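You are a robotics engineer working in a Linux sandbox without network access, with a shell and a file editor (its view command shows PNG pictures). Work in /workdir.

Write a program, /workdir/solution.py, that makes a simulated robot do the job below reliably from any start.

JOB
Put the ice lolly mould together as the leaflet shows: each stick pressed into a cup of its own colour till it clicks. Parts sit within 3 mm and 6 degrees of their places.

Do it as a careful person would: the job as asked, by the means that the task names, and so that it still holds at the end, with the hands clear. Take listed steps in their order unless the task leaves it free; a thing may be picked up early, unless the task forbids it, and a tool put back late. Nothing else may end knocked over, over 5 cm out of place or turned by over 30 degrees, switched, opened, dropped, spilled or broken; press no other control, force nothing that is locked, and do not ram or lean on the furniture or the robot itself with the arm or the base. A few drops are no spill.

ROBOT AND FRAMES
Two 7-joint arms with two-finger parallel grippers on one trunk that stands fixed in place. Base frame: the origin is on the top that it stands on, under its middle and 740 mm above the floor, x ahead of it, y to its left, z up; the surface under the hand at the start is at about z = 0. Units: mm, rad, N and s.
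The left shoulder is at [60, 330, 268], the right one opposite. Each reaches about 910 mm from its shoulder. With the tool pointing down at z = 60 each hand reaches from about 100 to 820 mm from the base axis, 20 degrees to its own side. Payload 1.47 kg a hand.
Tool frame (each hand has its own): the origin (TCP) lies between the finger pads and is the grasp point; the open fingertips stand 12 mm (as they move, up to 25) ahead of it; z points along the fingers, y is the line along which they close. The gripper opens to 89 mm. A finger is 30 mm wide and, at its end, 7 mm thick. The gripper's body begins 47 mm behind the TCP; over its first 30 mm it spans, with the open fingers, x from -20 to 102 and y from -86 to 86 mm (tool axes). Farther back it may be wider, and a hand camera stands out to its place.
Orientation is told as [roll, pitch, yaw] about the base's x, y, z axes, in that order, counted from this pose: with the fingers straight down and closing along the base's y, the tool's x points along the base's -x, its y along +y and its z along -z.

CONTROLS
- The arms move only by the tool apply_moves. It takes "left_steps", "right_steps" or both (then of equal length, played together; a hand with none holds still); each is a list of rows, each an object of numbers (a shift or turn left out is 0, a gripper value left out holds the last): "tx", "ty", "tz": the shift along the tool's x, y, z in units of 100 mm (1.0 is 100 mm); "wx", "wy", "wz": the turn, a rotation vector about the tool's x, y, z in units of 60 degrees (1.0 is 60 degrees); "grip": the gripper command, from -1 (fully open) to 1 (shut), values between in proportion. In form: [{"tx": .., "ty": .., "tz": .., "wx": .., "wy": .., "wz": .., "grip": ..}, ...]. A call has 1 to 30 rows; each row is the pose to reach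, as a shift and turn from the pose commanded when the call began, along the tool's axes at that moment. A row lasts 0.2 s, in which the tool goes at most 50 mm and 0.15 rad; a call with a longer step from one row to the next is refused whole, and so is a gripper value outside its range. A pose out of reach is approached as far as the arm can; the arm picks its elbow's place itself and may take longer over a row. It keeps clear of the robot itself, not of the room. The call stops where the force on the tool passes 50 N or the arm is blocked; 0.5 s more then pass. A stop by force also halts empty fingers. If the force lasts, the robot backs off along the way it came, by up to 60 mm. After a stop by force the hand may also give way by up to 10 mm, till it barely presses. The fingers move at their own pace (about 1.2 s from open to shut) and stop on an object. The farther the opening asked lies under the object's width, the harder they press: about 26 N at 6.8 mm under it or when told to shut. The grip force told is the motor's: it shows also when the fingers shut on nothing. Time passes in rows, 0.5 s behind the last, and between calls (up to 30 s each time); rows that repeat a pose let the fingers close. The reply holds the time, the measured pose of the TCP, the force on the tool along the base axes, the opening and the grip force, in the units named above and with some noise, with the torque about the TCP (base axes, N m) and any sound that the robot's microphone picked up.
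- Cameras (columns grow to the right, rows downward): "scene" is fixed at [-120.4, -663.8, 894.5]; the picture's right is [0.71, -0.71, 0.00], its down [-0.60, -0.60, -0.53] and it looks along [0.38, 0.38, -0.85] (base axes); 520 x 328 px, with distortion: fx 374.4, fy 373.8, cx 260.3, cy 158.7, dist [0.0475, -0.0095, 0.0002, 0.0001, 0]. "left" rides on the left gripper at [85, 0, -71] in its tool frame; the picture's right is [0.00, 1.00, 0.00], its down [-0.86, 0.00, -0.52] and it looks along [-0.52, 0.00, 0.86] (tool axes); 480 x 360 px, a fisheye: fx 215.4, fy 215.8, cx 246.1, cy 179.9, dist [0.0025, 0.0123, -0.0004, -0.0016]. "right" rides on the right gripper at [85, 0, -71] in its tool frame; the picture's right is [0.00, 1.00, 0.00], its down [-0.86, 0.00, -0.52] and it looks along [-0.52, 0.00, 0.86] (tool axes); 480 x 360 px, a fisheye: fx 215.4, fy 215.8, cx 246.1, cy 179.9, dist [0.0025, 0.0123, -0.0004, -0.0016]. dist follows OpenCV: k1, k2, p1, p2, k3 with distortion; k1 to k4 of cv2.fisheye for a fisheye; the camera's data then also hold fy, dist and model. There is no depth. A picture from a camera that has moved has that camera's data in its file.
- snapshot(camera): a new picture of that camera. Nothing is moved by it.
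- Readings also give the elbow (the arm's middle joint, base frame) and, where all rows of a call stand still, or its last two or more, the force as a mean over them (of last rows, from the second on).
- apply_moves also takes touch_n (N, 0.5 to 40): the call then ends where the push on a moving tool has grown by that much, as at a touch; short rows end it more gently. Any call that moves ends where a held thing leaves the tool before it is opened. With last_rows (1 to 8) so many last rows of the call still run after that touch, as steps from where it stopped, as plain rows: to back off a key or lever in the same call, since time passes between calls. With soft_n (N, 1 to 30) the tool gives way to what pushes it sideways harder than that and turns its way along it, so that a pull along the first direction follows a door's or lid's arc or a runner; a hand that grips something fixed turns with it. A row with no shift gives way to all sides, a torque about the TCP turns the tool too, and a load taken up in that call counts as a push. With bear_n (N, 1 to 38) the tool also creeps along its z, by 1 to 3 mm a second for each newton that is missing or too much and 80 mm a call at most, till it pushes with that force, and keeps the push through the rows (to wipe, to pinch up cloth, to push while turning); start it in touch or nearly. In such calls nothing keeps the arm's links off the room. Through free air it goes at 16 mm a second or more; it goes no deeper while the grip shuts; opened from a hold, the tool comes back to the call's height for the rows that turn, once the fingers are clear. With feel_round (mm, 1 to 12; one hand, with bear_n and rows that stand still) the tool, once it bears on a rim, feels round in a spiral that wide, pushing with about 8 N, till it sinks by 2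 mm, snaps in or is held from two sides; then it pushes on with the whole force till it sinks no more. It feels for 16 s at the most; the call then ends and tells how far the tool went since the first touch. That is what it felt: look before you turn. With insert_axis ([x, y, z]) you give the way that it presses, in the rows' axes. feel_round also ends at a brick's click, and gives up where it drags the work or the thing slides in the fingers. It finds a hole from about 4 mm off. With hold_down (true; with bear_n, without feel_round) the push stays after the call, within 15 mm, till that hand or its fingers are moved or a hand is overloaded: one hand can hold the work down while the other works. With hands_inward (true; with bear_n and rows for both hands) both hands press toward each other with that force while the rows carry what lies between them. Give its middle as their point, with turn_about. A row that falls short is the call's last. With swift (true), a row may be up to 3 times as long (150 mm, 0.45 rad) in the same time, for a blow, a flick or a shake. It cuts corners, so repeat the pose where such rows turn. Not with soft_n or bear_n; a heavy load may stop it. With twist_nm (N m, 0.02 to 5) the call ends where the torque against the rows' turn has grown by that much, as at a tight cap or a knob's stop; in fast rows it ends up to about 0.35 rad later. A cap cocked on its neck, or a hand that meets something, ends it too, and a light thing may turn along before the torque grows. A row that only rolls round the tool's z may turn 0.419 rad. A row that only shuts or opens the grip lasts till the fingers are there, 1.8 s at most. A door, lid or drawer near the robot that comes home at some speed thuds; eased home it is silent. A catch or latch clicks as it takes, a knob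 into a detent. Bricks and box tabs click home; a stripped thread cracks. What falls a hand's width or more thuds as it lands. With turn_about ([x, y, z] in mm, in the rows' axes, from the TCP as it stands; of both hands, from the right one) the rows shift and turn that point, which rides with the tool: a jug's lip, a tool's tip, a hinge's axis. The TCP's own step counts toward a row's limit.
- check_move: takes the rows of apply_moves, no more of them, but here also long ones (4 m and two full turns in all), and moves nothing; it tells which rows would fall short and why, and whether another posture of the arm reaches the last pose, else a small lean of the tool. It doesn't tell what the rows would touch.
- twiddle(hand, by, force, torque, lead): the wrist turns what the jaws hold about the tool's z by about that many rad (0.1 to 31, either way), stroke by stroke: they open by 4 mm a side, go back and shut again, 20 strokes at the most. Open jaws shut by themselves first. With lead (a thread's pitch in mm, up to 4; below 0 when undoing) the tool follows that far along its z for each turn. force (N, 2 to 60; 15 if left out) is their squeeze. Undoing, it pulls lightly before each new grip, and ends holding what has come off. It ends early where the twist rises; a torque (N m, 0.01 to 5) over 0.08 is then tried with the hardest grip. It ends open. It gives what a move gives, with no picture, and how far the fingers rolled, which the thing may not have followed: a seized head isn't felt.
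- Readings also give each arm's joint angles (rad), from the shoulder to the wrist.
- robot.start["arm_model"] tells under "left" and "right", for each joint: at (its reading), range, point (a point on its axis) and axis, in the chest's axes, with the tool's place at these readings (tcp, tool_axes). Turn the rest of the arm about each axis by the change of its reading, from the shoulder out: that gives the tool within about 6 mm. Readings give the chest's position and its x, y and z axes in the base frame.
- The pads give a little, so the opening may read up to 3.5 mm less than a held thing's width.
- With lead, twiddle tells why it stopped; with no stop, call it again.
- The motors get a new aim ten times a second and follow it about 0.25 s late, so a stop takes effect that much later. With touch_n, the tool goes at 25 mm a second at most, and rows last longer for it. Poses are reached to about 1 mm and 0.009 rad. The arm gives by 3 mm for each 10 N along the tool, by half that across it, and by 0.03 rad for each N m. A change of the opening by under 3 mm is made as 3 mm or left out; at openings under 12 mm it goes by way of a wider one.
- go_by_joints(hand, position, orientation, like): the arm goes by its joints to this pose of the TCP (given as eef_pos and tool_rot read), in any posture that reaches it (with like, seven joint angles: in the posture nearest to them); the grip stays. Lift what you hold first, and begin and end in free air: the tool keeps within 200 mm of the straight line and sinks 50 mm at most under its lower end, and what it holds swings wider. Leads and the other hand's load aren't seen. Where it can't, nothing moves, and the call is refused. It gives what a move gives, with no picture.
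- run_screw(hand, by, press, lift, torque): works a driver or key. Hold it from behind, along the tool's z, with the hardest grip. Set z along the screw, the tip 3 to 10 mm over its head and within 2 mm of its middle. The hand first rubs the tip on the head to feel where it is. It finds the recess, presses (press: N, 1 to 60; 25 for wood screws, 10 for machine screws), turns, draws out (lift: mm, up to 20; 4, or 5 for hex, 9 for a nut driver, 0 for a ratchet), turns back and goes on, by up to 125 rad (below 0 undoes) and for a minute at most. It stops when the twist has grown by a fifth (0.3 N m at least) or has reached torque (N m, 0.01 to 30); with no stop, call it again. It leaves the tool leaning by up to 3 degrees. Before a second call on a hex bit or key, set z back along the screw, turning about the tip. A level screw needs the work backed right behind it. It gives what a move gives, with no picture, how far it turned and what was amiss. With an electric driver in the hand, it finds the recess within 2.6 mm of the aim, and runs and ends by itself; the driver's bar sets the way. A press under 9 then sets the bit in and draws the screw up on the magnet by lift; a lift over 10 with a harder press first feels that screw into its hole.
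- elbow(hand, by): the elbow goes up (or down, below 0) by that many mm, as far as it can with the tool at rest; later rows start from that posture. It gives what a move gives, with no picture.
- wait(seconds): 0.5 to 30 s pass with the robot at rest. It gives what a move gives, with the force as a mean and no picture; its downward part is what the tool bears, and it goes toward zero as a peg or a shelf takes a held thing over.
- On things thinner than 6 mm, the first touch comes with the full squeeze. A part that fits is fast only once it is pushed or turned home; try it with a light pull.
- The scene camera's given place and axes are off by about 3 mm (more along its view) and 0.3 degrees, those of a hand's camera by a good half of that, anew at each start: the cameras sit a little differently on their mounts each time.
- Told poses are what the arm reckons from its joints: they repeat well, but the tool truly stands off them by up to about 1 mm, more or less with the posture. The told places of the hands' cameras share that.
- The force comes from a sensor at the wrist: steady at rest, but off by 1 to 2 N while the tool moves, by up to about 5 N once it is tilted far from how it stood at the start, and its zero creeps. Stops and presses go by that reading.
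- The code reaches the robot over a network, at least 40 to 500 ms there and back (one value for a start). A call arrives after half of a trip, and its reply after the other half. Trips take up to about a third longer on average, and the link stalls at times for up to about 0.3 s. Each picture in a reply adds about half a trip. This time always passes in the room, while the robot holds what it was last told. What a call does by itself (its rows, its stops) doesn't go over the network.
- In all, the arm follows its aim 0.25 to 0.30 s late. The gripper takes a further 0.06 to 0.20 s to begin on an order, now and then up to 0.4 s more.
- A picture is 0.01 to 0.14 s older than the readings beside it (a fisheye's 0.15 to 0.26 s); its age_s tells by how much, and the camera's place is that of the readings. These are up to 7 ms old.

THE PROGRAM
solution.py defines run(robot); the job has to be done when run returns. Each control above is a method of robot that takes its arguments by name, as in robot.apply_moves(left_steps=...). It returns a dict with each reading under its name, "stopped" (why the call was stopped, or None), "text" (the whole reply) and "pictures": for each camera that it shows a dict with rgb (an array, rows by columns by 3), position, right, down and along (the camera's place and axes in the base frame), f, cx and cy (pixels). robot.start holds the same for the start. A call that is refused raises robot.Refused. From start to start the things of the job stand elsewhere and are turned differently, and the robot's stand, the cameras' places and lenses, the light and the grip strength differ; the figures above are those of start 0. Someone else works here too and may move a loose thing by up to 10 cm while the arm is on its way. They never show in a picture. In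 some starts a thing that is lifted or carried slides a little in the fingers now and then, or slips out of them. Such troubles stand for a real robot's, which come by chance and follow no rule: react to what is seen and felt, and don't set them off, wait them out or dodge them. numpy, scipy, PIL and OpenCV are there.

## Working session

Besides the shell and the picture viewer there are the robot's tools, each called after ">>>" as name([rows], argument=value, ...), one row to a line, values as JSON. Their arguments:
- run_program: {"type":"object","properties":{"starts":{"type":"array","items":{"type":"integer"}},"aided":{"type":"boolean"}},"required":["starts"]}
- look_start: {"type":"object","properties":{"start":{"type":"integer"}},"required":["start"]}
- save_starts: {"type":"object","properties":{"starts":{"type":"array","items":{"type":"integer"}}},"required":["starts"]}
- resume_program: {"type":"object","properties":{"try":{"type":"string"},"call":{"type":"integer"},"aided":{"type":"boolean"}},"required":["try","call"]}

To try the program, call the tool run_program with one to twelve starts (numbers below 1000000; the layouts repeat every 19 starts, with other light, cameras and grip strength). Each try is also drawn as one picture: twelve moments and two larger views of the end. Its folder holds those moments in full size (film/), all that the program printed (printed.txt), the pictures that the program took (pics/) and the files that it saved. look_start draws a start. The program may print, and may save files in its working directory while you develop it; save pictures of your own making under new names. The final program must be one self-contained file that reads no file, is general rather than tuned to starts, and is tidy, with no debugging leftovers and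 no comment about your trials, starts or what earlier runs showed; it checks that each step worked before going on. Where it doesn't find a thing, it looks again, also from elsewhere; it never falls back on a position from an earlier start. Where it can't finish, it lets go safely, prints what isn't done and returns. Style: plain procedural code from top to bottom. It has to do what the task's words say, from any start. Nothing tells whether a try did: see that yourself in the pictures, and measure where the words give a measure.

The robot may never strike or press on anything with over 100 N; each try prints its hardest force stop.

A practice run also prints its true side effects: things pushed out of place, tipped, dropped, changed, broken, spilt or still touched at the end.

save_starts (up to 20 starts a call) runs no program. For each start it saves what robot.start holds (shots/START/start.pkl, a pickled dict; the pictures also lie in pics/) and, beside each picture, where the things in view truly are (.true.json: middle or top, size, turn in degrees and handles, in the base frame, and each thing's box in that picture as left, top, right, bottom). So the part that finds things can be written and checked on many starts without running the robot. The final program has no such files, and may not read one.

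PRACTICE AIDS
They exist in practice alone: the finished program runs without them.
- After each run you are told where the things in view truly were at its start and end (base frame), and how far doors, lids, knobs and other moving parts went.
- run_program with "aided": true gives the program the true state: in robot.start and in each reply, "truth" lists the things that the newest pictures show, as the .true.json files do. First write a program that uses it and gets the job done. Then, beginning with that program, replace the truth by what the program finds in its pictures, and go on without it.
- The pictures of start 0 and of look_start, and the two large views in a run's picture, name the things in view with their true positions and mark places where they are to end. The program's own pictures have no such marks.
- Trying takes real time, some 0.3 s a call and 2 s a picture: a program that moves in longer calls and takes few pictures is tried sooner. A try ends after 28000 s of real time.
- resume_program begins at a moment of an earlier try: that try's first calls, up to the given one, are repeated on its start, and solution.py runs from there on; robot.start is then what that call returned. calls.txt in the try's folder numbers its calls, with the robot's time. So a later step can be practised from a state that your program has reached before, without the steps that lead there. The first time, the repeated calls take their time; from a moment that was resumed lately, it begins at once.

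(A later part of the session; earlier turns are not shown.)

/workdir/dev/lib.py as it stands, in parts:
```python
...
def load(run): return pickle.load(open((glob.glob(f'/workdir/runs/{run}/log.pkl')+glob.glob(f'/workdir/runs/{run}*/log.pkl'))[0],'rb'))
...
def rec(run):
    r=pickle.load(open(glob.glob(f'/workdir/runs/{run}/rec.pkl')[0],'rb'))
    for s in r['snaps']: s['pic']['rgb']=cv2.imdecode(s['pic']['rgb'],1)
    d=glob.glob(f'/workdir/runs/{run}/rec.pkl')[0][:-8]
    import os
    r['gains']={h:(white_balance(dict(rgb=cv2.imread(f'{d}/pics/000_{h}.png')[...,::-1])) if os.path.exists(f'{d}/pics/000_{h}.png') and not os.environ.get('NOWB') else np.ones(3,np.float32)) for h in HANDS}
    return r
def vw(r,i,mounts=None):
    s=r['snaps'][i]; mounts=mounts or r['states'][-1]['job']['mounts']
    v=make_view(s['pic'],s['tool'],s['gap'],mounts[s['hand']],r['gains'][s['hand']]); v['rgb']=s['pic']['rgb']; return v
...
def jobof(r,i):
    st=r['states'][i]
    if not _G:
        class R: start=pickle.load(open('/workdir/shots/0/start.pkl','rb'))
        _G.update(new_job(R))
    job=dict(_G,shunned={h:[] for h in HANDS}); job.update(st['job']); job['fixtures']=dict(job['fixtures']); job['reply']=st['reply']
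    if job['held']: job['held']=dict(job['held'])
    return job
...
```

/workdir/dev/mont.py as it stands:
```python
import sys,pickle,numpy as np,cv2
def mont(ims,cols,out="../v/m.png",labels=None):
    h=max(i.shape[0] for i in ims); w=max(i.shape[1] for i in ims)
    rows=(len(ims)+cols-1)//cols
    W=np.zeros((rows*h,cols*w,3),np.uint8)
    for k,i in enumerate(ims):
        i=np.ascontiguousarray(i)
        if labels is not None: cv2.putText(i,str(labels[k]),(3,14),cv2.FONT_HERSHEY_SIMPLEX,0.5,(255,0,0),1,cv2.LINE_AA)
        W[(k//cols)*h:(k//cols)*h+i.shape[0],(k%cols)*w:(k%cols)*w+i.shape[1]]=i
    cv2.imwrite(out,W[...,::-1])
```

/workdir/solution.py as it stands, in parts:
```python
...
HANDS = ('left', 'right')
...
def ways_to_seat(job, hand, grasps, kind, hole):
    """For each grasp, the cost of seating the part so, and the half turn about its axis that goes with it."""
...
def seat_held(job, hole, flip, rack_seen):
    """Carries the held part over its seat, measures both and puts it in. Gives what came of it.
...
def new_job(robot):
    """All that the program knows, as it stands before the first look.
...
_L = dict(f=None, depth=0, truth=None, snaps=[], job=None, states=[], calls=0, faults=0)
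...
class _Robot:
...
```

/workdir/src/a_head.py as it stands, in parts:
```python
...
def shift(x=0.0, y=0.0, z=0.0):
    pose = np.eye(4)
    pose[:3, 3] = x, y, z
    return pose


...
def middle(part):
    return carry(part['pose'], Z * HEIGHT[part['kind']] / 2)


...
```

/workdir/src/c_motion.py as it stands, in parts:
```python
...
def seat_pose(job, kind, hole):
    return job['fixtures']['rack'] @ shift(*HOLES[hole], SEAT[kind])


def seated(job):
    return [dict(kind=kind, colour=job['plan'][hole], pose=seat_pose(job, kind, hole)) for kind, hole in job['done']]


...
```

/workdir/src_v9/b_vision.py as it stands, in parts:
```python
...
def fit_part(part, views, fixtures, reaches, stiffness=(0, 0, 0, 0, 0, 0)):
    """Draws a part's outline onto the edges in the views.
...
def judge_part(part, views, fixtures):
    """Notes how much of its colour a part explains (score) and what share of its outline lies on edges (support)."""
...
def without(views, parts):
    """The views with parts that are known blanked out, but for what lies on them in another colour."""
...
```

```bash
cd /workdir; cat src/c_motion.py; sed -n '286,318p' src/d_job.py; cat mk.sh
```

```text
# ---------------------------------------------------------------- the arms

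def forward(arm, joints):
    """Tool places and axes, and the joints' points and axes, for rows of joint angles."""
    axes, place = np.tile(np.eye(3), (len(joints), 1, 1)), np.tile(arm['chest'], (len(joints), 1))
    points, hinges = [], []
    for i in range(7):
        hinge, point = unit(np.array(arm['axis'][i])), np.array(arm['point'][i])
        points.append(axes @ point + place)
        hinges.append(axes @ hinge)
        cross, angle = np.cross(np.eye(3), hinge), (joints[:, i] - arm['at'][i])[:, None, None]
        axes = axes @ (np.eye(3) + np.sin(angle) * cross + (1 - np.cos(angle)) * (cross @ cross))
        place = points[-1] - axes @ point
    return axes @ arm['tcp'] + place, axes @ np.array(arm['tool_axes']).T, np.stack(points, 1), np.stack(hinges, 1)


def postures(arm, goals):
    """Joint angles for each goal from several first guesses, and how awkward each is (infinite if it fails)."""
    guesses = [(0, 0, 0, 1.7, 0, 1.4, roll) for roll in (-2, 0, 2)]
    guesses += [(0, -0.2, 0, elbow, side * twist, bend, roll) for side in (1, -1) for roll in (-1.5, 1.5)
                for elbow, twist, bend in ((2.0, 1.2, 0.7), (2.8, 2.7, -0.5))]
    low, high = np.array(arm['range']).T
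    joints = np.tile(np.array(guesses, float), (len(goals), 1))
    goals = np.repeat(goals, len(guesses), 0)
    outward = goals[:, :3, 3] - arm['shoulder']
    joints[:, 0] = arm['axis'][0][2] * np.arctan2(outward[:, 1], outward[:, 0])
    for step in range(45):
        places, axes, points, hinges = forward(arm, joints)
        turns = Rotation.from_matrix(goals[:, :3, :3] @ axes.transpose(0, 2, 1)).as_rotvec()
        errors = np.c_[(goals[:, :3, 3] - places) / 300, turns][..., None]
        effect = np.concatenate([np.cross(hinges, places[:, None] - points) / 300, hinges], 2).transpose(0, 2, 1)
        ease = 0.25 * (np.exp((low - joints) / 0.2) - np.exp((joints - high) / 0.2))[..., None] * (step < 37)
        inner = effect @ effect.transpose(0, 2, 1) + 0.001 * np.eye(6)
        change = (ease + effect.transpose(0, 2, 1) @ np.linalg.solve(inner, errors - effect @ ease))[..., 0]
        change /= np.maximum(1, 2 * np.abs(change).max(1, keepdims=True))
        joints = np.clip(joints + change, low + 0.04, high - 0.04)
    costs = 3 * np.exp(-np.minimum(joints - low, high - joints) / 0.15).sum(1) + np.exp((0.75 - joints[:, 3]) / 0.15)
    costs += 1.5 * ramp(joints[:, 5], 0.6, 0) + 0.2 * joints[:, 2] ** 2 + 0.05 * joints[:, 4] ** 2
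    sound = (np.abs(errors).max((1, 2)) < 0.004) & (points[:, 3, 2] > 380) & (points[:, 5, 2] > 170)
    return joints.reshape(-1, len(guesses), 7), np.where(sound, costs, np.inf).reshape(-1, len(guesses))


def strain(job, hand, goals):
    """How awkward each goal is for an arm at best, with what it has met there before."""
    costs = np.full(len(goals), np.inf)
    own, others = (job['arms'][one]['shoulder'] for one in (hand, other(hand)))
    wrists, knuckles, cameras = (goals[:, :3] @ (x, 0, z, 1) for x, z in ((0, -150), (0, -246), (103, -90)))
    near = (np.linalg.norm(wrists - own, axis=1) < 790) & (apart(wrists, own) > 125) & (apart(wrists, others) > 185)
    if near.any():
        costs[near] = postures(job['arms'][hand], goals[near])[1].min(1)
    for pose, penalty in job['shunned'][hand]:
        alike = np.sum(goals[:, :3, :3] * pose[:3, :3], (1, 2)) > 1 + 2 * np.cos(0.35)
        costs += penalty * alike * (np.linalg.norm(goals[:, :3, 3] - pose[:3, 3], axis=1) < 25)
    if 'leaflet' in job['fixtures']:
        local, (low, high) = carry(inverse(job['fixtures']['leaflet']), knuckles), BOXES['leaflet'][0]
        costs += 12 * ramp(np.linalg.norm(local - local.clip(low, high), axis=1), 140, 110)
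    costs += 2 * ramp(apart(wrists, own), 165, 125) + 9 * ramp(apart(wrists, others), 235, 185)
    return costs + 12 * ramp(apart(cameras, own), 110, 80) + 12 * ramp(apart(cameras, others), 165, 130)


def other(hand):
    return HANDS[1 - HANDS.index(hand)]


def tool(job, hand):
    pose = shift(*job['reply'][hand + '_eef_pos'])
    pose[:3, :3] = Rotation.from_euler('xyz', job['reply'][hand + '_tool_rot']).as_matrix()
    return pose @ DOWN


def gap(job, hand):
    return job['reply'][hand + '_finger_gap']


def grip_value(opening):
    return float(np.clip(1 - 2 * opening / FULL_GAP, -1, 1))


def between(start, goal, step, angle, spin=0):
    """Poses from one to another in steps; spin adds whole turns about the vertical."""
    twist = Rotation.from_matrix(goal[:3, :3] @ start[:3, :3].T).as_rotvec()
    way = goal[:3, 3] - start[:3, 3]
    count = int(max(np.linalg.norm(way) / step, np.linalg.norm(twist + 2 * np.pi * spin * Z) / angle)) + 1
    poses = []
    for share in np.arange(1, count + 1) / count:
        pose = turn(Z, 2 * np.pi * spin * share) @ turn(twist, share) @ start
        pose[:3, 3] = start[:3, 3] + share * way
        poses.append(pose)
    return poses


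def rows_for(start, poses):
    """The rows of a call that lead from a pose through others."""
    rows, last = [], np.zeros(3)
    for pose in poses:
        pose = inverse(start) @ pose
        twist = Rotation.from_matrix(pose[:3, :3]).as_rotvec()
        last = min((twist, twist - 2 * np.pi * unit(twist)), key=lambda vector: np.linalg.norm(vector - last))
        values = np.r_[pose[:3, 3] / 100, last * 3 / np.pi].tolist()
        rows.append(dict(zip(('tx', 'ty', 'tz', 'wx', 'wy', 'wz'), values)))
    return rows


def in_reach(job, hand, waypoints):
    return 'every row is in reach' in job['robot'].check_move(**{hand + '_steps': rows_for(tool(job, hand), waypoints)})


def is_at(job, hand, goal):
    now = tool(job, hand)
    return np.linalg.norm(now[:3, 3] - goal[:3, 3]) < 6 and angle_between(now, goal) < 0.06


def act(job, control, **arguments):
    """Runs one of the robot's controls and notes the reply. Raises Dropped if the held part is gone after it."""
    job['reply'] = getattr(job['robot'], control)(**arguments)
    job['clicked'] |= 'snap' in str(job['reply'].get('heard'))
    stopped = job['reply']['stopped']
    if job['held'] and stopped and 'left the tool' in stopped:
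        job['reply'] = dict(job['robot'].wait(seconds=1), stopped=stopped)
    if job['held'] and gap(job, job['held']['hand']) < 1:
        job['held'] = None
        raise Dropped


def move(job, hand, waypoints, step=45, opening=None, **options):
    """Moves through waypoints in straight lines and tells whether the hand got there."""
    start = tool(job, hand)
    poses = [pose for a, b in zip([start] + waypoints, waypoints) for pose in between(a, b, step, 0.14)]
    for first in range(0, len(poses), 21):
        rows = rows_for(poses[first - 1] if first else start, poses[first:first + 21])
        if opening is not None:
            rows = [dict(row, grip=grip_value(opening)) for row in rows]
        act(job, 'apply_moves', **{hand + '_steps': rows}, **options)
        if job['reply']['stopped'] or not is_at(job, hand, poses[first + len(rows) - 1]):
            return False
    return True


def set_gap(job, hand, opening):
    act(job, 'apply_moves', **{hand + '_steps': [dict(grip=grip_value(opening))]})


def swing(job, hand, goal, like):
    """Goes to a goal by the joints, in a posture like the given one. Tells whether the hand got there."""
    try:
        act(job, 'go_by_joints', hand=hand, position=goal[:3, 3].tolist(), like=like.tolist(),
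            orientation=Rotation.from_matrix((goal @ DOWN)[:3, :3]).as_euler('xyz').tolist())
    except job['robot'].Refused:
        return False
    return is_at(job, hand, goal)


def raised(pose, height):
    return shift(z=max(0.0, height - pose[2, 3])) @ pose


def from_shoulders(job, pose):
    """The level ways from the two shoulders to a pose."""
    return [(pose[:3, 3] - arm['shoulder']) * (1, 1, 0) for arm in job['arms'].values()]


def outside(job, pose, radius):
    """A pose moved out till it is at least so far from the nearer shoulder."""
    way = min(from_shoulders(job, pose), key=np.linalg.norm)
    return shift(*unit(way) * max(0.0, radius - np.linalg.norm(way))) @ pose


def leaflet_height(job, points):
    """How high the leaflet stands under each point, with some room to spare round it."""
    if 'leaflet' not in job['fixtures']:
        return 0
    local = carry(inverse(job['fixtures']['leaflet'] @ turn(X, -LEAFLET_LEAN)), points)
    return 265 * ramp(local[:, 1], 0, 153) * (np.abs(local[:, 0]) < 255)


def safe_height(job, hand, poses):
    """How high the TCP must be for the hand and its load to pass over all things in any of the poses."""
    top = max([100] + [corners_of(part)[..., 2].max() for part in job['loose'] + seated(job)])
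    bodies = [(lattice(low, high, 50) * (1, side, 1), 45)
              for low, high in gripper_boxes(0, FULL_GAP) for side in (1, -1)]
    if job['held'] and job['held']['hand'] == hand:
        bodies.append((carry(inverse(job['held']['grasp']['pose']), SKIN[job['held']['part']['kind']]), 22))
    points = np.vstack([body for body, _ in bodies])
    margins = np.concatenate([np.full(len(body), margin) for body, margin in bodies])
    return max((np.maximum(top, leaflet_height(job, carry(pose, points))) + margins - points @ pose[2, :3]).max()
               for pose in poses)


def way_to_open_air(job, hand, pose, wide):
    """Poses from one to where the arm can change its posture. A wide swing is made out at the arm's own side."""
    up = raised(pose, safe_height(job, hand, [pose]))
    way = [up, outside(job, up, 290), raised(outside(job, up, 290), 280)]
    if wide:
        shoulder, side = shift(*job['arms'][hand]['shoulder']), 1 if hand == 'left' else -1
        local = inverse(shoulder) @ way[-1]
        local[:2, 3] = 290 * unit(local[:2, 3])
        angles = np.arange(0, 1.3 - side * np.arctan2(local[1, 3], local[0, 3]), 0.2)
        way += [shoulder @ turn(Z, side * angle) @ local for angle in angles]
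    return way


def go_over(job, hand, goal, then=(), opening=None):
    """Goes up, over the things and down to a goal, in a posture from which the poses in 'then' can be reached too."""
    start, then = tool(job, hand), list(then)
    yaw = Rotation.from_matrix(goal[:3, :3] @ start[:3, :3].T).as_rotvec()[2]
    room = min(230, *np.linalg.norm(from_shoulders(job, start) + from_shoulders(job, goal), axis=1))
    for spin, radius in ((0, room), (0, 290), (-np.sign(yaw), room), (-np.sign(yaw), 290)):
        height = safe_height(job, hand, between(start, goal, 40, 0.41, spin))
        up, over = raised(start, height), raised(goal, height)
        across = [outside(job, pose, radius) for pose in [up] + between(up, over, 88, 0.41, spin)]
        way = [start, up] + across + [over, goal]
        way = [pose for last, pose in zip(way, way[1:]) if not np.allclose(last, pose, atol=0.001)] or [goal]
        if in_reach(job, hand, way + then):
            return move(job, hand, way, opening=opening)
    joints, costs = postures(job['arms'][hand], np.array(([goal] + then)[-1:]))
    likes = []
    for like in joints[0][np.argsort(costs[0])[:np.isfinite(costs).sum()]]:
        if all(np.abs(like - one).max() > 1 for one in likes):
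            likes.append(like)
    for like in likes[:3]:
        turns_over = abs(like[4] - job['reply'][hand + '_joint angles'][4]) > 1.8
        move(job, hand, way_to_open_air(job, hand, tool(job, hand), turns_over), opening=opening)
        end, *way = way_to_open_air(job, hand, goal, turns_over)[::-1] + [goal]
        like[0] += Rotation.from_matrix((end @ inverse(goal))[:3, :3]).as_rotvec() @ job['arms'][hand]['axis'][0]
        if swing(job, hand, end, like) and in_reach(job, hand, way + then):
            return move(job, hand, way, opening=opening)
    return False


def park(job, hand):
    """Takes a hand out of the other's way, with its elbow up and back."""
    now = tool(job, hand)
    place = np.array([250, 470, 280] if hand == 'left' else [410, -640, 290])
    if np.linalg.norm(now[:3, 3] - place) < 30:
        return
    goals = np.array([shift(*place) @ turn(Z, yaw) @ DOWN for yaw in np.radians(np.arange(0, 360, 30))])
    joints, costs = postures(job['arms'][hand], goals)
    for i in np.argsort(costs.min(1) + [0.3 * angle_between(now, goal) for goal in goals])[:3]:
        if go_over(job, hand, goals[i]):
            like = joints[i, costs[i].argmin()]
            if np.abs(like - job['reply'][hand + '_joint angles'])[1:6].max() > 0.8:
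                swing(job, hand, goals[i], like)
            return


def travel(job, hand, goal, then=(), opening=None):
    """Goes to a goal. A twisted shoulder that is in the way is set right by way of the parking place."""
    if go_over(job, hand, goal, then, opening):
        return True
    if abs(job['reply'][hand + '_joint angles'][2]) < 1:
        return False
    park(job, hand)
    return go_over(job, hand, goal, then, opening)


# ---------------------------------------------------------------- room for the gripper

def obstacles(job, centre, leave_out=None):
    """Points on all that a gripper must not meet round a place: dense nearby and sparse farther off."""
    clouds = [carry(pose, FIXTURE_SKIN[name]) for name, pose in job['fixtures'].items()]
    clouds += [carry(part['pose'], SKIN[part['kind']]) for part in job['loose'] + seated(job) if part is not leave_out]
    clouds += [job['trunk'], job['clutter']]
    points = np.vstack(clouds)
    distance = apart(points, centre)
    return points[(distance < 75) | ((distance < 300) & (np.arange(len(points)) % 5 == 0))]


def point_room(pose, boxes, points):
    """The least distance of points from the gripper."""
    local = carry(inverse(pose), points).T
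    local[1] = np.abs(local[1])
    local = local[:, (local[1] < 120) & (np.abs(local[0] - 25) < 110) & (local[2] < 60)]
    return np.maximum(boxes[:, 0, :, None] - local, local - boxes[:, 1, :, None]).max(1).min(initial=30.0)


def clearance(pose, boxes, points):
    """The least distance of points, and of the table, from the gripper."""
    rise = np.array([pose[2, 0], -abs(pose[2, 1]), pose[2, 2]])
    return min(point_room(pose, boxes, points), pose[2, 3] + (boxes * rise).min(1).sum(1).min())


# The ways to hold a part: closing axis, the place pinched, its width, how far the fingertips pass it, and a cost.
HOLDS = {
    'cup': ((Y, (0, 0, 65), 24, (7, 4, 0), 0.0), (X, (0, 0, 65), 42, (7, 4, 0), 1.0),
            (X, (0, 0, 31), 41, (8, 5), 0.5), (Y, (0, 0, 31), 23, (10, 5), 0.5)),
    'stick': ((Y, (0, 0, 72), 8, (15, 10, 4), 0.0), (X, (0, 0, 72), 24.5, (10, 4), 2.0),
              (X, (0, 0, 21), 11, (9, 5), 0.7), (Y, (0, 0, 21), 3, (10, 5), 1.0),
              (X, (0, 0, 51.5), 48, (9, 4), 0.3), (Y, (0, 0, 51.5), 30, (12, 5), 0.3),
              (Z, (0, 7, 48.5), 9, (2,), 1.5), (Z, (0, -7, 48.5), 9, (2,), 1.5),
              (Z, (16, 0, 48.5), 9, (3,), 1.5), (Z, (-16, 0, 48.5), 9, (3,), 1.5)),
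}


# Variants of a grasp, from plain to fine: a skew about the vertical, a tilt about the closing axis and a step aside.
TWEAKS = (
    [(0, 0, 0)],
    [(skew, 0, 0) for skew in (-0.45, -0.3, -0.15, 0.15, 0.3, 0.45)],
    [(skew, tilt, aside) for skew in (-0.2, 0, 0.2) for tilt, aside in ((0.13, 0), (0, 3), (0.13, 3))],
)


def list_grasps(kind):
    """All grasps in which the fingers meet a part only where meant, as poses of the tool in the part's frame."""
    grasps = []
    for closing, place, width, depths, cost in HOLDS[kind]:
        for angle in range(0, 360, 15):
            ahead = turn(closing, np.radians(angle))[:3, :3] @ (Y if closing is Z else Z)
            if closing is Z and ahead @ unit(np.array(place) * (1, 1, 0)) > -0.99:
                continue
            for depth in depths:
                for aside in (0, 6, -6):
                    pose = shift(*place)
                    pose[:3, :3] = np.array([np.cross(closing, ahead), closing, ahead]).T
                    pose = pose @ shift(aside, 0, depth - tip_reach(width))
                    for twin in (pose, pose @ turn(Z, np.pi)):
                        fingers = gripper_boxes(width + 1.5, width + 24)
                        if point_room(twin, fingers, SKIN[kind]) > 0.4:
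                            grasps.append(dict(pose=twin, width=width,
                                               cost=cost + 0.4 * depths.index(depth) + 0.6 * (aside != 0)))
    return grasps


def room_for(grasp, part_pose, spare, points, approach=0):
    """The gripper's clearance in a grasp, and on the way in, when it opens by so much more than the part's width."""
    boxes = gripper_boxes(grasp['width'], grasp['width'] + spare)
    boxes[:, 0, 1] = -90
    boxes[:, 0, 2] -= approach
    return clearance(part_pose @ grasp['pose'], boxes, points)


def crowding(room, least=1):
    return np.inf if room < least else 3 * np.exp(-room / 3)


def seat_pose(job, kind, hole):
    return job['fixtures']['rack'] @ shift(*HOLES[hole], SEAT[kind])


def seated(job):
    return [dict(kind=kind, colour=job['plan'][hole], pose=seat_pose(job, kind, hole)) for kind, hole in job['done']]


def free_grasps(job, part, tweaks):
    """The grasps for which there is room round a loose part. A skewed one turns the part as the fingers shut."""
    points = obstacles(job, middle(part), part)
    free = []
    for index, plain in enumerate(job['grasps'][part['kind']]):
        lean = np.arccos(np.clip(-part['pose'][2] @ plain['pose'][:, 2], -1, 1))
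        for skew, tilt, aside in tweaks if lean < 0.85 else ():
            reach = tip_reach(plain['width'])
            grasp = dict(plain, pose=plain['pose'] @ shift(aside, 0, reach) @ turn(Y, tilt) @ shift(z=-reach))
            tip = shift(*carry(grasp['pose'], reach * Z))
            aim = dict(grasp, pose=tip @ turn(part['pose'][2, :3], skew) @ inverse(tip) @ grasp['pose'])
            options = []
            for spare, extra in ((22, 0), (14, 0.5), (9, 1.5)):
                room = room_for(aim, part['pose'], spare, points)
                cost = crowding(room, job['least_room']) + extra
                if (skew or tilt or aside) and np.isfinite(cost):
                    fingers = gripper_boxes(grasp['width'] + spare, grasp['width'] + spare)
                    cost = max(cost, crowding(point_room(aim['pose'], fingers, SKIN[part['kind']])) + extra)
                options.append((cost, spare))
            cost, spare = min(options)
            cost += grasp['cost'] + 2 * lean + 5 * abs(skew) + 0.3 * aside
            if np.isfinite(cost):
                cost += 8 * ramp(room_for(aim, part['pose'], spare, points, APPROACH), job['least_room'], -4)
                free.append(dict(cost=cost, index=index, grasp=grasp, aim=aim['pose'], spare=spare, part=part))
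    return sorted(free, key=lambda way: way['cost'])


def ways_to_seat(job, hand, grasps, kind, hole):
    """For each grasp, the cost of seating the part so, and the half turn about its axis that goes with it."""
    seat = seat_pose(job, kind, hole)
    points = obstacles(job, seat[:3, 3])
    costs = np.full((len(grasps), 2), np.inf)
    flips = (np.eye(4), turn(Z, np.pi))
    for i, grasp in enumerate(grasps):
        lean = np.arccos(np.clip(-grasp['pose'][2, 2], -1, 1))
        if lean < 0.7:
            costs[i] = [crowding(room_for(grasp, seat @ flip, 12, points)) for flip in flips]
            costs[i] += 3 * lean + 25 * max(0, lean - 0.2)
    places = np.argwhere(np.isfinite(costs))
    if len(places):
        goals = np.array([seat @ flips[j] @ grasps[i]['pose'] for i, j in places])
        costs[np.isfinite(costs)] += np.maximum(strain(job, hand, goals), strain(job, hand, shift(z=130) @ goals))
    return costs, flips


def fit_together(giver, takers):
    """The clearance between two grippers that hold the same part, for each of the second one's grasps."""
    points = np.vstack([lattice(low, high, 6 if i < 4 else 16)
                        for i, (low, high) in enumerate(gripper_boxes(giver['width'], giver['width'] + 12))])
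    points = carry(giver['pose'], np.vstack([points, points * (1, -1, 1)]))
    return np.array([point_room(grasp['pose'], gripper_boxes(grasp['width'], grasp['width'] + 18), points)
                     for grasp in takers])


    return False


def draw_out(job, hand, part):
    """Draws a grasped part out sideways if some of it lies under the rack's top."""
    rack, start = job['fixtures']['rack'], tool(job, hand)
    local = carry(inverse(rack) @ part['pose'], SKIN[part['kind']])
    within = local[(np.abs(local[:, :2]) < (94, 63)).all(1)]
    if len(within) and within[:, 2].max() < 56:
        side = np.sign(local[:, 1].mean())
        out = side * rack[:3, 1] * (67 - (side * within[:, 1]).min())
        move(job, hand, [shift(z=6) @ start, shift(*out + 6 * Z) @ start], step=5, touch_n=4)


def pick_up(job, way, views):
    """Takes a loose part and lifts it. Gives what came of it."""
    hand, part, grasp = way['hand'], way['part'], way['grasp']
    park(job, other(hand))
    goal, opening = part['pose'] @ way['aim'], grasp['width'] + way['spare']
    points, boxes = obstacles(job, middle(part), part), gripper_boxes(0, opening)
    starts = [goal @ shift(z=-APPROACH - 30)] + [shift(z=up) @ goal @ shift(z=-APPROACH) for up in (30, 45, 60)]
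    start = max(starts, key=lambda pose: min(clearance(pose, boxes, points), 8))
    if not travel(job, hand, start, [goal, shift(z=90) @ goal], opening):
        job['shunned'][hand].append((goal, 30))
        return 'out of reach'
    if abs(gap(job, hand) - opening) > 3.5:
        set_gap(job, hand, opening)
    view = snap(job, hand)
    seen = fit_part(part, views + [view, view], job['fixtures'], (5, 4, 3, 2))
    if judge_part(seen, [view], job['fixtures'])['support'] < 0.3:
        job['shunned'][hand].append((goal, 1))
        return 'moved'
    if not close_on(job, hand, seen['pose'] @ way['aim'], grasp, way['spare']):
#!/bin/bash
cd /workdir
if [ "$1" = final ]; then cat src/[a-d]_*.py > solution.py; else cat src/[a-d]_*.py dev/wrap.py > solution.py; fi
python -c "import ast;ast.parse(open('solution.py').read())" && wc -l solution.py
```

```bash
cd /workdir; ./mk.sh; cat >> solution.py <<'E'

def run(robot):
    robot.start.setdefault('arm_model', _MODEL)
    for h in HANDS:
        if h not in robot.start['pictures']: robot.start['pictures'][h] = robot.snapshot(camera=h)['pictures'][h]
    _L['f'] = open('log.txt', 'w')
    R = _Robot(robot)
    job = new_job(R); _L['job'] = job
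    import pickle
    st = pickle.load(open('/workdir/dev/st163.pkl','rb'))
    job.update(st['job']); job['reply'] = robot.wait(seconds=0.5)
    real = act
    def act2(job, control, **k):
        real(job, control, **k)
        t = robot.snapshot(camera='left')['truth']
        print(control, {a: b for a, b in k.items() if 'steps' not in a}, job['reply']['left_eef_pos'], job['reply']['left_ft_force'], job['reply']['stopped'], [(x['name'][:14], x['centre'], x.get('tilt')) for x in t if 'centre' in x and ('rack' in x['name'] or ('green' in x['name'] and x['centre'][1] < -200))])
    globals()['act'] = act2
    costs, flips = ways_to_seat(job, 'left', [job['held']['grasp']], 'stick', 5)
    print(seat_held(job, 5, flips[costs.argmin()], False))
E
cd dev; python - <<'E'
import pickle
r=pickle.load(open('/workdir/runs/033_start163/rec.pkl','rb'))
pickle.dump(r['states'][55],open('st163.pkl','wb'))
print(r['states'][55]['calls'])
E
```

```text
1784 solution.py
392
```

>>> resume_program(try="033_start163", call=391, aided=true)

```text
start 163: the program ran to its end; ended at 697 s after 18 calls; force stops 0; side effects: none; picture: runs/034_start163/film.png
truly, at the start (base frame, mm): lolly rack middle [251.0, -215.0, 30.0], turned -81.0 degrees; purple lolly cup middle [242.0, -27.0, 46.0], turned -90.0 degrees; orange lolly cup middle [385.0, 31.0, 38.0], turned 147.0 degrees; green lolly cup middle [284.0, 51.0, 46.0], turned -78.0 degrees; green lolly cup middle [300.0, -58.0, 46.0], turned -68.0 degrees; orange lolly cup middle [382.0, -58.0, 38.0], turned -113.0 degrees; purple lolly cup middle [322.0, 117.0, 46.0], turned -90.0 degrees; purple lolly stick middle [322.0, -455.0, 55.0], turned -90.0 degrees; orange lolly stick middle [242.0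, -383.0, 55.0], turned -90.0 degrees; green lolly stick middle [229.0, -597.0, 18.0], turned -113.0 degrees; green lolly stick middle [322.0, -383.0, 55.0], turned -90.0 degrees; orange lolly stick middle [291.0, -550.0, 26.0], turned -131.0 degrees; purple lolly stick middle [242.0, -455.0, 55.0], turned -90.0 degrees; lolly mould leaflet middle [558.0, -146.0, 133.0], turned -86.0 degrees; blue school t-shirt middle [500.0, 224.0, 32.0], its own corners (two of the hem, then the upper outer ends) [[421.0, 220.0, 1.0], [493.0, 228.0, 1.0], [549.0, 126.0, 1.0], [445.0, 301.0, 1.0]], the middle of its top edge [584.0, 202.0, 5.0], 20% lying open; lolly cup board middle [282.0, 45.0, 4.0], turned -90.0 degrees
truly, at the end (base frame, mm): lolly rack middle [258.0, -219.0, 30.0], turned -80.0 degrees; purple lolly cup middle [217.0, -163.0, 46.0], turned -81.0 degrees; orange lolly cup middle [227.0, -224.0, 46.0], turned -81.0 degrees; green lolly cup middle [280.0, -153.0, 46.0], turned -81.0 degrees; green lolly cup middle [238.0, -286.0, 46.0], turned -81.0 degrees; orange lolly cup middle [290.0, -213.0, 46.0], turned -81.0 degrees; purple lolly cup middle [300.0, -275.0, 46.0], turned -81.0 degrees; purple lolly stick middle [300.0, -275.0, 76.0], turned -81.0 degrees; orange lolly stick middle [290.0, -213.0, 76.0], turned -80.0 degrees; green lolly stick middle [238.0, -286.0, 76.0], turned -81.0 degrees; green lolly stick middle [280.0, -153.0, 76.0], turned -80.0 degrees; orange lolly stick middle [227.0, -224.0, 75.0], turned 100.0 degrees; purple lolly stick middle [217.0, -163.0, 76.0], turned -81.0 degrees; lolly stick board middle [282.0, -455.0, 28.0], turned -90.0 degrees; lolly mould leaflet middle [558.0, -146.0, 133.0], turned -86.0 degrees; lolly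 cup board middle [282.0, 45.0, 4.0], turned -90.0 degrees
apply_moves {} [247.7, -284.7, 184.3] [0.1, 0.2, 0.4] None [('lolly rack', [257.0, -218.0, 30.0], 0), ('green lolly cu', [236.0, -285.0, 46.0], 0), ('green lolly st', [237.0, -285.0, 139.0], 1)]
apply_moves {'touch_n': 6} [247.1, -284.3, 150.8] [-0.8, 0.7, 1.7] None [('lolly rack', [257.0, -218.0, 30.0], 0), ('green lolly cu', [236.0, -285.0, 46.0], 0), ('green lolly st', [236.0, -285.0, 105.0], 1)]
apply_moves {'touch_n': 18} [249.0, -285.2, 121.3] [-1.3, 1.4, 8.3] None [('lolly rack', [258.0, -219.0, 30.0], 0), ('green lolly cu', [238.0, -286.0, 46.0], 0), ('green lolly st', [238.0, -286.0, 76.0], 1)]
apply_moves {} [248.9, -285.1, 121.4] [-0.7, 0.2, 5.7] None [('lolly rack', [258.0, -219.0, 30.0], 0), ('green lolly cu', [238.0, -286.0, 46.0], 0), ('green lolly st', [238.0, -286.0, 76.0], 1)]
apply_moves {} [249.1, -284.9, 121.4] [0.3, 0.4, 0.7] None [('lolly rack', [258.0, -219.0, 30.0], 0), ('green lolly cu', [238.0, -286.0, 46.0], 0), ('green lolly st', [238.0, -286.0, 76.0], 1)]
apply_moves {} [248.5, -283.5, 163.7] [0.2, 0.2, 0.5] None [('lolly rack', [258.0, -219.0, 30.0], 0), ('green lolly cu', [238.0, -286.0, 46.0], 0), ('green lolly st', [238.0, -286.0, 76.0], 1)]
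apply_moves {} [248.4, -283.8, 199.3] [0.7, 0.2, 0.7] None [('lolly rack', [258.0, -219.0, 30.0], 0), ('green lolly cu', [238.0, -286.0, 46.0], 0), ('green lolly st', [238.0, -286.0, 76.0], 1)]
seated
```

```bash
cd /workdir; cat > solution.py <<'E'
def run(robot):
    print(robot.start.get('text', '')[:900])
    t = robot.snapshot(camera='left')['truth']
    print([(x['name'][:18], x['centre'], x.get('tilt')) for x in t if 'centre' in x and ('rack' in x['name'] or ('green' in x['name'] and x['centre'][1] < -200))])
E
```

```text
(no output)
```

>>> resume_program(try="033_start163", call=395, aided=true)

```text
start 163: the program ran to its end; ended at 687 s after 1 calls; force stops 0; side effects: lolly stick2 is still touched; picture: runs/035_start163/film.png
truly, at the start (base frame, mm): lolly rack middle [251.0, -215.0, 30.0], turned -81.0 degrees; purple lolly cup middle [242.0, -27.0, 46.0], turned -90.0 degrees; orange lolly cup middle [385.0, 31.0, 38.0], turned 147.0 degrees; green lolly cup middle [284.0, 51.0, 46.0], turned -78.0 degrees; green lolly cup middle [300.0, -58.0, 46.0], turned -68.0 degrees; orange lolly cup middle [382.0, -58.0, 38.0], turned -113.0 degrees; purple lolly cup middle [322.0, 117.0, 46.0], turned -90.0 degrees; purple lolly stick middle [322.0, -455.0, 55.0], turned -90.0 degrees; orange lolly stick middle [242.0, -383.0, 55.0], turned -90.0 degrees; green lolly stick middle [229.0, -597.0, 18.0], turned -113.0 degrees; green lolly stick middle [322.0, -383.0, 55.0], turned -90.0 degrees; orange lolly stick middle [291.0, -550.0, 26.0], turned -131.0 degrees; purple lolly stick middle [242.0, -455.0, 55.0], turned -90.0 degrees; lolly mould leaflet middle [558.0, -146.0, 133.0], turned -86.0 degrees; blue school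 t-shirt middle [500.0, 224.0, 32.0], its own corners (two of the hem, then the upper outer ends) [[421.0, 220.0, 1.0], [493.0, 228.0, 1.0], [549.0, 126.0, 1.0], [445.0, 301.0, 1.0]], the middle of its top edge [584.0, 202.0, 5.0], 20% lying open; lolly cup board middle [282.0, 45.0, 4.0], turned -90.0 degrees
truly, at the end (base frame, mm): lolly rack middle [257.0, -218.0, 30.0], turned -81.0 degrees; purple lolly cup middle [216.0, -162.0, 46.0], turned -81.0 degrees; orange lolly cup middle [226.0, -223.0, 46.0], turned -81.0 degrees; green lolly cup middle [279.0, -152.0, 46.0], turned -81.0 degrees; green lolly cup middle [236.0, -285.0, 46.0], turned -82.0 degrees; orange lolly cup middle [289.0, -212.0, 46.0], turned -81.0 degrees; purple lolly cup middle [299.0, -275.0, 46.0], turned -82.0 degrees; purple lolly stick middle [299.0, -275.0, 76.0], turned -82.0 degrees; orange lolly stick middle [289.0, -213.0, 75.0], turned -81.0 degrees; green lolly stick middle [238.0, -287.0, 82.0], turned -81.0 degrees; green lolly stick middle [279.0, -152.0, 76.0], turned -81.0 degrees; orange lolly stick middle [226.0, -223.0, 75.0], turned 99.0 degrees; purple lolly stick middle [216.0, -162.0, 76.0], turned -81.0 degrees; lolly stick board middle [282.0, -455.0, 28.0], turned -90.0 degrees; lolly mould leaflet middle [558.0, -146.0, 133.0], turned -86.0 degrees; lolly cup board middle [282.0, 45.0, 4.0], turned -90.0 degrees
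time: 686.8
left_eef_pos: [249.5, -285.3, 127.1]
left_tool_rot: [-0.012, -0.253, -2.988]
left_ft_force: [-0.1, 4.2, 13.2]
left_ft_torque: [-0.05, 0.13, 0.0]
left_finger_gap: 23.9
left_gripper_force: 28.1
left_joint angles: [0.703, 0.916, 0.805, 1.236, -0.38, 1.248, 1.571]
left_elbow: [230.1, 137.1, 417.9]
right_eef_pos: [412.5, -638.3, 291.3]
right_tool_rot: [0.005, 0.002, 1.571]
right_ft_force: [0.0, -0.3, -0.3]
right_ft_torque: [0.06, -0.01, 0.0]
right_finger_gap: 22.9
right_gripper_force: 0.2
right_joint angles: [-0.518, -0.033, -0.195, 1.895, -0.012, 1.281, 0.86]
right_elbow: [90.8, -359.1, 563.0]
left joints allow a turn about the tool's z of: [4.887, -1.745]
chest position: [0.2, 0.2, 268.0]
chest axes: [[1.0, 0.0, 0.0001], [0.0, 1.0, -0.0001], [-0.0001, 0.0001, 1.0]]
[('lolly rack', [257.0, -218.0, 30.0], 0), ('green lolly cup', [236.0, -285.0, 46.0], 0), ('green lolly stick', [238.0, -286.0, 82.0], 1)]
```

```bash
cd /workdir; python - <<'E'
import glob,re
n=0;odd=[]
for f in sorted(glob.glob('runs/0[12][0-9]_*/log.txt')+glob.glob('runs/03[0-3]_*/log.txt')):
    L=open(f).read().split('\n')
    for i,l in enumerate(L):
        if 'press_stick ->' in l:
            n+=1
            j=i-1
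            while j>0 and 'see_held' not in L[j]: j-=1
            seg=L[j:i+1]
            offs=[s for s in seg if ' off ' in s]
            snap=[s for s in seg if 'snap' in s]
            dc=int(re.search(r'c(\d+)',l).group(1))-int(re.search(r'c(\d+)',L[j]).group(1))
            if len(offs)>1 or dc>7: odd.append((f,seg))
print(n,len(odd))
for f,seg in odd[-22:]:
    print(f[5:17], re.search(r'ERR\S+ \S+ \S+ dt\S+',seg[0]).group(0) if 'ERR' in seg[0] else '', re.search(r'w[\d.]+ z\[.*?\]',seg[0]).group(0))
    for s in seg[1:]: print('      ',re.sub(r'\s+',' ',s)[:140])
E
```

```text
483 33
018_start30/ ERR[-0.8, -0.1, -1.6] dt0 w24.5 z[0.01, -0.25, -0.97]
        850.8 c491 off [-0.1, -0.6, 29.1] F [-0.2, 1.1, 1.4]
        854.0 c493 sound: None snap [([244.0, -285.5, 122.8], [-2.2, 6.0, 23.4])]
        862.4 c497 press_stick -> seated rack [253.5, -218.9] y-80.6 ERR[0.5, 0.1] 0.4
018_start43/ ERR[-0.6, 0.1, -2.0] dt0 w8 z[-0.0, 0.0, -1.0]
        570.4 c325 off [0.2, 0.0, 28.1] F [-0.3, -0.2, -0.2]
        573.6 c327 sound: None snap [([323.4, -155.7, 114.1], [-7.2, -2.9, 24.0])]
        581.8 c331 press_stick -> seated rack [315.7, -189.0] y-10.9 ERR[-0.3, -1.0] 0.1
019_start26/ ERR[0.6, -0.2, -1.8] dt0 w8 z[0.25, 0.0, -0.97]
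        871.0 c544 off [0.5, 0.3, 27.6] F [0.6, -0.4, 0.5]
        873.9 c546 sound: None snap [([252.1, -269.0, 117.5], [-2.8, 6.7, 23.9])]
        881.3 c550 press_stick -> seated rack [250.1, -235.0] y-3.5 ERR[1.1, 1.0] 0.5
019_start63/  w8 z[-0.26, -0.0, -0.96]
        864.2 c476 off [-0.3, -0.3, 28.2] F [0.2, 0.4, 0.2]
        867.3 c478 sound: None snap [([276.2, -279.5, 126.0], [-0.7, 7.5, 24.1])]
        874.6 c482 press_stick -> seated rack [253.3, -214.8] y-99.1
019_start69/ ERR[0.6, -0.8, -1.1] dt-1 w24.5 z[-0.0, 0.26, -0.96]
        845.4 c487 off [0.4, -0.0, 28.5] F [-0.1, 0.0, 0.6]
        848.5 c489 sound: None snap [([331.1, -294.6, 124.9], [-3.0, 5.7, 23.0])]
        856.4 c493 press_stick -> seated rack [270.2, -263.4] y-6.3 ERR[1.2, -2.4] -0.3
019_start75/ ERR[-0.5, -0.2, -0.9] dt0 w8 z[0.0, 0.01, -1.0]
       1198.9 c730 off [0.7, -0.4, 28.9] F [-0.6, -0.3, 0.8]
       1202.0 c732 sound: None snap [([295.4, -259.6, 113.1], [-3.5, 6.6, 23.7])]
       1209.2 c736 press_stick -> seated rack [328.7, -195.6] y-92.8 ERR[-0.3, -0.6] 0.2
022_start63/ ERR[0.6, -1.7, -1.4] dt-1 w8 z[-0.01, -0.0, -1.0]
        834.0 c214 off [1.3, -0.4, 28.9] F [0.5, 0.4, 0.2]
        837.2 c216 sound: None snap [([277.2, -285.9, 117.3], [-2.4, 7.4, 23.5])]
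        844.7 c220 press_stick -> seated rack [254.1, -215.3] y-99.0 ERR[1.1, -0.3] -0.0
022_start63/ ERR[1.6, -0.3, -1.1] dt-4 w24.5 z[0.01, -0.26, -0.97]
       1080.6 c358 off [-0.3, 0.1, 27.5] F [0.6, -0.1, 0.0]
       1083.5 c360 sound: None snap [([225.1, -276.9, 117.1], [-2.1, 5.1, 23.2])]
       1091.8 c364 press_stick -> seated rack [255.9, -217.3] y-99.3 ERR[1.9, -0.3] -0.3
024_start84/ ERR[-0.1, 0.3, 0.3] dt-1 w8 z[-0.01, 0.01, -1.0]
        960.4 c584 off [-0.4, -0.3, 28.6] F [0.5, -1.2, 1.2]
        963.4 c586 sound: None snap [([330.2, -140.0, 123.7], [-4.0, 5.3, 23.8])]
        970.9 c590 press_stick -> seated rack [267.7, -171.1] y-178.7 ERR[0.7, 2.9] -0.7
024_start89/ ERR[0.6, 0.5, -11.7] dt-1 w8 z[-0.26, -0.02, -0.97]
       1155.9 c643 off [-0.7, -0.2, 27.8] F [-0.3, -0.2, 0.0]
       1158.9 c645 sound: None snap [([251.8, -262.3, 124.8], [-2.5, 6.8, 23.1])]
       1167.2 c649 press_stick -> seated rack [282.2, -203.1] y-89.9 ERR[0.2, -0.1] 0.1
024_start90/ ERR[-1.1, -1.9, -1.6] dt0 w8 z[-0.0, 0.0, -1.0]
        651.8 c423 off [0.5, -0.1, 27.7] F [0.5, 0.1, -0.6]
        654.6 c425 sound: None snap [([276.1, -149.1, 110.9], [-5.0, -5.5, 23.4])]
        661.7 c429 press_stick -> seated rack [249.6, -215.4] y-138.9 ERR[-0.4, -0.4] 0.1
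024_start93/ ERR[-0.7, 0.4, -2.1] dt-1 w24.5 z[-0.01, 0.01, -1.0]
        766.1 c410 off [0.6, 0.5, 28.7] F [-0.2, 0.6, 0.6]
        769.3 c412 sound: None snap [([349.8, -252.1, 123.2], [-1.5, 5.1, 22.1])]
        777.7 c416 press_stick -> seated rack [298.2, -195.4] y-78.8 ERR[0.2, 0.6] -0.8
027_start111 ERR[2.0, -1.1, 19.6] dt-2 w8 z[0.01, 0.03, -1.0]
       1149.6 c679 off [0.2, 0.4, 27.4] F [0.3, 0.9, 0.1]
       1149.6 c680 stop: stopped in row 8 (left hand): the force on the tool changed by as much [([321.8, -267.3, 134.3], [0.5, 1.1, -0.2])]
       1156.4 c683 off [6.3, -5.2, 11.3] F [0.8, 2.9, 18.5]
       1158.2 c685 stop: stopped in row 6 (left hand): the force on the tool changed by as much [([316.9, -264.5, 123.5], [0.0, 0.7, -0.3])]
       1161.9 c687 sound: None snap [([319.9, -269.1, 111.8], [-2.9, 6.5, 29.7])]
       1169.9 c691 press_stick -> seated rack [266.7, -220.3] y-14.1 ERR[-0.3, 2.7] -1.1
027_start118 ERR[-0.8, -2.5, -5.7] dt-2 w8 z[0.0, -0.01, -1.0]
        424.8 c252 off [-0.5, 0.3, 27.1] F [0.0, 0.3, 0.1]
        427.6 c254 sound: None snap [([363.9, -178.3, 121.2], [-2.8, 6.4, 23.1])]
        434.9 c258 press_stick -> seated rack [294.4, -193.5] y-139.4 ERR[0.4, -0.5] -0.4
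030_start111 ERR[-2.8, 1.9, -3.2] dt-2 w8 z[-0.0, -0.0, -1.0]
        600.8 c373 off [-0.2, -0.2, 28.3] F [-0.3, -0.2, 0.6]
        600.8 c374 stop: stopped in row 12 (right hand): the force on the tool changed by as mu [([215.3, -177.0, 124.0], [0.0, -0.3, 0.7])]
        604.2 c375 sound: None snap [([217.1, -175.6, 118.7], [-4.9, -6.0, 25.1])]
        611.4 c379 press_stick -> seated rack [267.9, -222.2] y-13.5 ERR[-1.1, 1.8] -0.5
030_start111 ERR[4.7, -1.4, 6.0] dt-13 w8 z[-0.22, -0.07, -0.97]
        678.8 c415 off [-0.4, -0.2, 27.6] F [0.4, -0.7, 1.1]
        678.8 c416 stop: stopped in row 10 (right hand): the force on the tool changed by as mu [([342.9, -205.0, 130.2], [-0.1, -0.4, 1.0])]
        683.1 c418 sound: None snap [([342.2, -204.7, 119.2], [-5.5, 0.0, 30.4])]
        690.1 c422 press_stick -> seated rack [268.8, -224.1] y-14.0 ERR[-1.2, -1.1] -0.0
030_start111 ERR[3.8, 2.4, 2.7] dt-1 w8 z[-0.0, 0.01, -1.0]
       1049.0 c632 off [-0.2, -0.1, 26.5] F [-0.1, 1.0, -0.4]
       1056.4 c636 off [4.0, -2.1, -1.3] F [1.6, 1.4, 18.8]
       1060.2 c639 press_stick -> left in the cup rack [269.7, -220.9] y-14.0 ERR[0.7, 2.1] 0.0
030_start112 ERR[0.6, -0.4, -0.7] dt-1 w24.5 z[-0.01, 0.01, -1.0]
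        734.1 c378 off [-0.4, -0.7, 28.7] F [-0.3, -0.4, 2.0]
        737.4 c380 sound: None snap [([263.0, -139.2, 123.4], [-2.0, 6.4, 23.2])]
        746.0 c384 press_stick -> seated rack [298.9, -193.1] y-78.1 ERR[-0.1, 0.9] -0.1
033_start155 ERR[-2.5, -0.7, -3.5] dt-1 w8 z[-0.0, -0.0, -1.0]
        574.3 c371 off [-0.1, 0.1, 27.6] F [-0.3, 0.2, -0.5]
        577.1 c373 sound: None snap [([255.8, -235.6, 111.4], [-5.3, -3.3, 22.3])]
        584.2 c377 press_stick -> seated rack [251.7, -205.4] y-177.8 ERR[-1.3, -1.4] -0.8
033_start163 ERR[0.3, 0.9, -1.4] dt-3 w8 z[0.0, 0.01, -1.0]
        408.6 c241 off [-0.2, -0.3, 28.0] F [-0.1, -0.3, -0.1]
        408.6 c242 stop: stopped in row 12 (right hand): the force on the tool changed by as mu [([285.9, -215.5, 119.7], [-0.5, -0.5, 0.8])]
        416.7 c245 off [3.4, 2.2, 0.6] F [2.2, 1.6, 8.7]
        421.2 c248 press_stick -> left in the cup rack [253.4, -220.5] y-80.8 ERR[0.4, -0.5] -0.8
033_start163 ERR[-0.1, -0.3, -1.9] dt-1 w24.5 z[-0.02, -0.25, -0.97]
        683.6 c394 off [0.5, -0.2, 28.5] F [0.4, 0.2, 0.5]
        691.5 c398 off [1.0, -3.5, 3.4] F [-0.5, 2.0, 20.3]
        699.2 c403 off [0.3, -6.2, 2.9] F [-0.1, 2.5, 20.3]
        707.0 c408 off [0.1, 0.2, 2.7] F [-0.2, 1.1, 20.6]
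        714.9 c413 off [2.9, -1.9, 2.6] F [-0.3, 0.0, 19.6]
        722.6 c418 off [-2.1, -2.8, 2.3] F [1.7, -0.5, 18.5]
        727.7 c421 press_stick -> left in the cup rack [259.1, -218.4] y-81.0 ERR[2.1, -0.4] 0.0
033_start164 ERR[0.1, 0.2, -2.2] dt-1 w8 z[-0.01, 0.0, -1.0]
        590.7 c357 off [-0.5, 0.2, 28.0] F [-0.3, -0.2, 0.5]
        593.7 c359 sound: None snap [([265.5, -289.9, 113.1], [-3.1, 6.4, 23.3])]
        600.7 c363 press_stick -> seated rack [268.6, -254.5] y-7.6 ERR[1.6, 0.5] 0.4
```

```bash
cd /workdir/dev; cat > t163.py <<'E'
from lib import *
r=rec('033_start163')
import itertools
for S,P in ((59,(86,87)),(62,(96,97)),(63,(98,99)),(67,(106,107)),(69,(110,111)),(73,(118,119))):
    job=jobof(r,S); views=[vw(r,i) for i in P]
    tr=[t for t in r['snaps'][P[0]]['truth'] if t['name']=='green lolly stick' and t['centre'][1]<-200][0]
    seat=seat_pose(job,'stick',5)
    for mode in ('blank','plain'):
        vs=without(views,[p for p in seated(job) if p['colour']==1]) if mode=='blank' else views
        fits=[judge_part(fit_part(dict(kind='stick',colour=1,pose=seat@shift(x,y,6)),vs,job['fixtures'],(5,4,3,2),(0,0,3,3,3,1)),vs,job['fixtures']) for x in (-10,0,10) for y in (-4,4)]
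        b=max(fits,key=merit); b2=max(fits,key=lambda f:f['edges']*f['support'])
        print(S,mode,np.round(middle(b)-tr['centre'],1),round(b['support'],2),round(b['score']),'|',np.round(middle(b2)-tr['centre'],1),round(b2['support'],2), 'tilt',round(np.degrees(np.arccos(b['pose'][2,2]))), [round(f['support'],2) for f in fits])
E
python t163.py
```

```text
59 blank [ 0.6 -1.3 -0.4] 0.82 110 | [ 0.6 -1.3 -0.4] 0.82 tilt 0 [np.float64(0.16), np.float64(0.82), np.float64(0.1), np.float64(0.46), np.float64(0.0), np.float64(0.3)]
59 plain [ 0.5 -1.1 -0.5] 0.73 1109 | [ 0.5 -1.1 -0.5] 0.73 tilt 1 [np.float64(0.16), np.float64(0.73), np.float64(0.17), np.float64(0.46), np.float64(0.22), np.float64(0.4)]
62 blank [ 1.2 -0.9 -0.7] 0.95 469 | [ 1.2 -0.9 -0.7] 0.95 tilt 0 [np.float64(0.95), np.float64(0.96), np.float64(0.16), np.float64(0.79), np.float64(0.09), np.float64(0.22)]
62 plain [ 1.4 -0.9 -0.6] 0.61 1419 | [ 1.4 -0.9 -0.6] 0.61 tilt 0 [np.float64(0.17), np.float64(0.61), np.float64(0.17), np.float64(0.43), np.float64(0.05), np.float64(0.11)]
63 blank [ 0.8 -1.6 -0.5] 0.69 -13 | [ 0.9 -1.4 -0.5] 0.7 tilt 0 [np.float64(0.69), np.float64(0.7), np.float64(0.04), np.float64(0.49), np.float64(0.02), np.float64(0.27)]
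63 plain [ 1.  -1.7 -0.6] 0.68 817 | [ 1.  -1.7 -0.6] 0.68 tilt 0 [np.float64(0.16), np.float64(0.68), np.float64(0.15), np.float64(0.35), np.float64(0.08), np.float64(0.28)]
67 blank [ 0.3 -0.8 -0.3] 0.84 121 | [ 0.3 -0.8 -0.3] 0.84 tilt 0 [np.float64(0.18), np.float64(0.84), np.float64(0.1), np.float64(0.43), np.float64(0.03), np.float64(0.28)]
67 plain [ 0.1 -1.1  0. ] 0.72 1095 | [ 0.1 -1.1  0. ] 0.72 tilt 0 [np.float64(0.27), np.float64(0.72), np.float64(0.2), np.float64(0.38), np.float64(0.14), np.float64(0.31)]
69 blank [-0.3 -1.2 -0.7] 0.66 3 | [-0.3 -1.2 -0.7] 0.66 tilt 0 [np.float64(0.66), np.float64(0.67), np.float64(0.01), np.float64(0.34), np.float64(0.0), np.float64(0.2)]
69 plain [-0.  -1.4 -0.7] 0.62 826 | [-0.  -1.4 -0.7] 0.62 tilt 0 [np.float64(0.14), np.float64(0.62), np.float64(0.16), np.float64(0.33), np.float64(0.14), np.float64(0.31)]
73 blank [ 0.7 -1.2 -0.6] 0.72 19 | [ 0.7 -1.2 -0.6] 0.72 tilt 0 [np.float64(0.11), np.float64(0.72), np.float64(0.0), np.float64(0.39), np.float64(0.0), np.float64(0.22)]
73 plain [ 0.5 -1.4 -0.3] 0.66 856 | [ 0.5 -1.4 -0.3] 0.66 tilt 1 [np.float64(0.15), np.float64(0.66), np.float64(0.17), np.float64(0.33), np.float64(0.09), np.float64(0.26)]
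```

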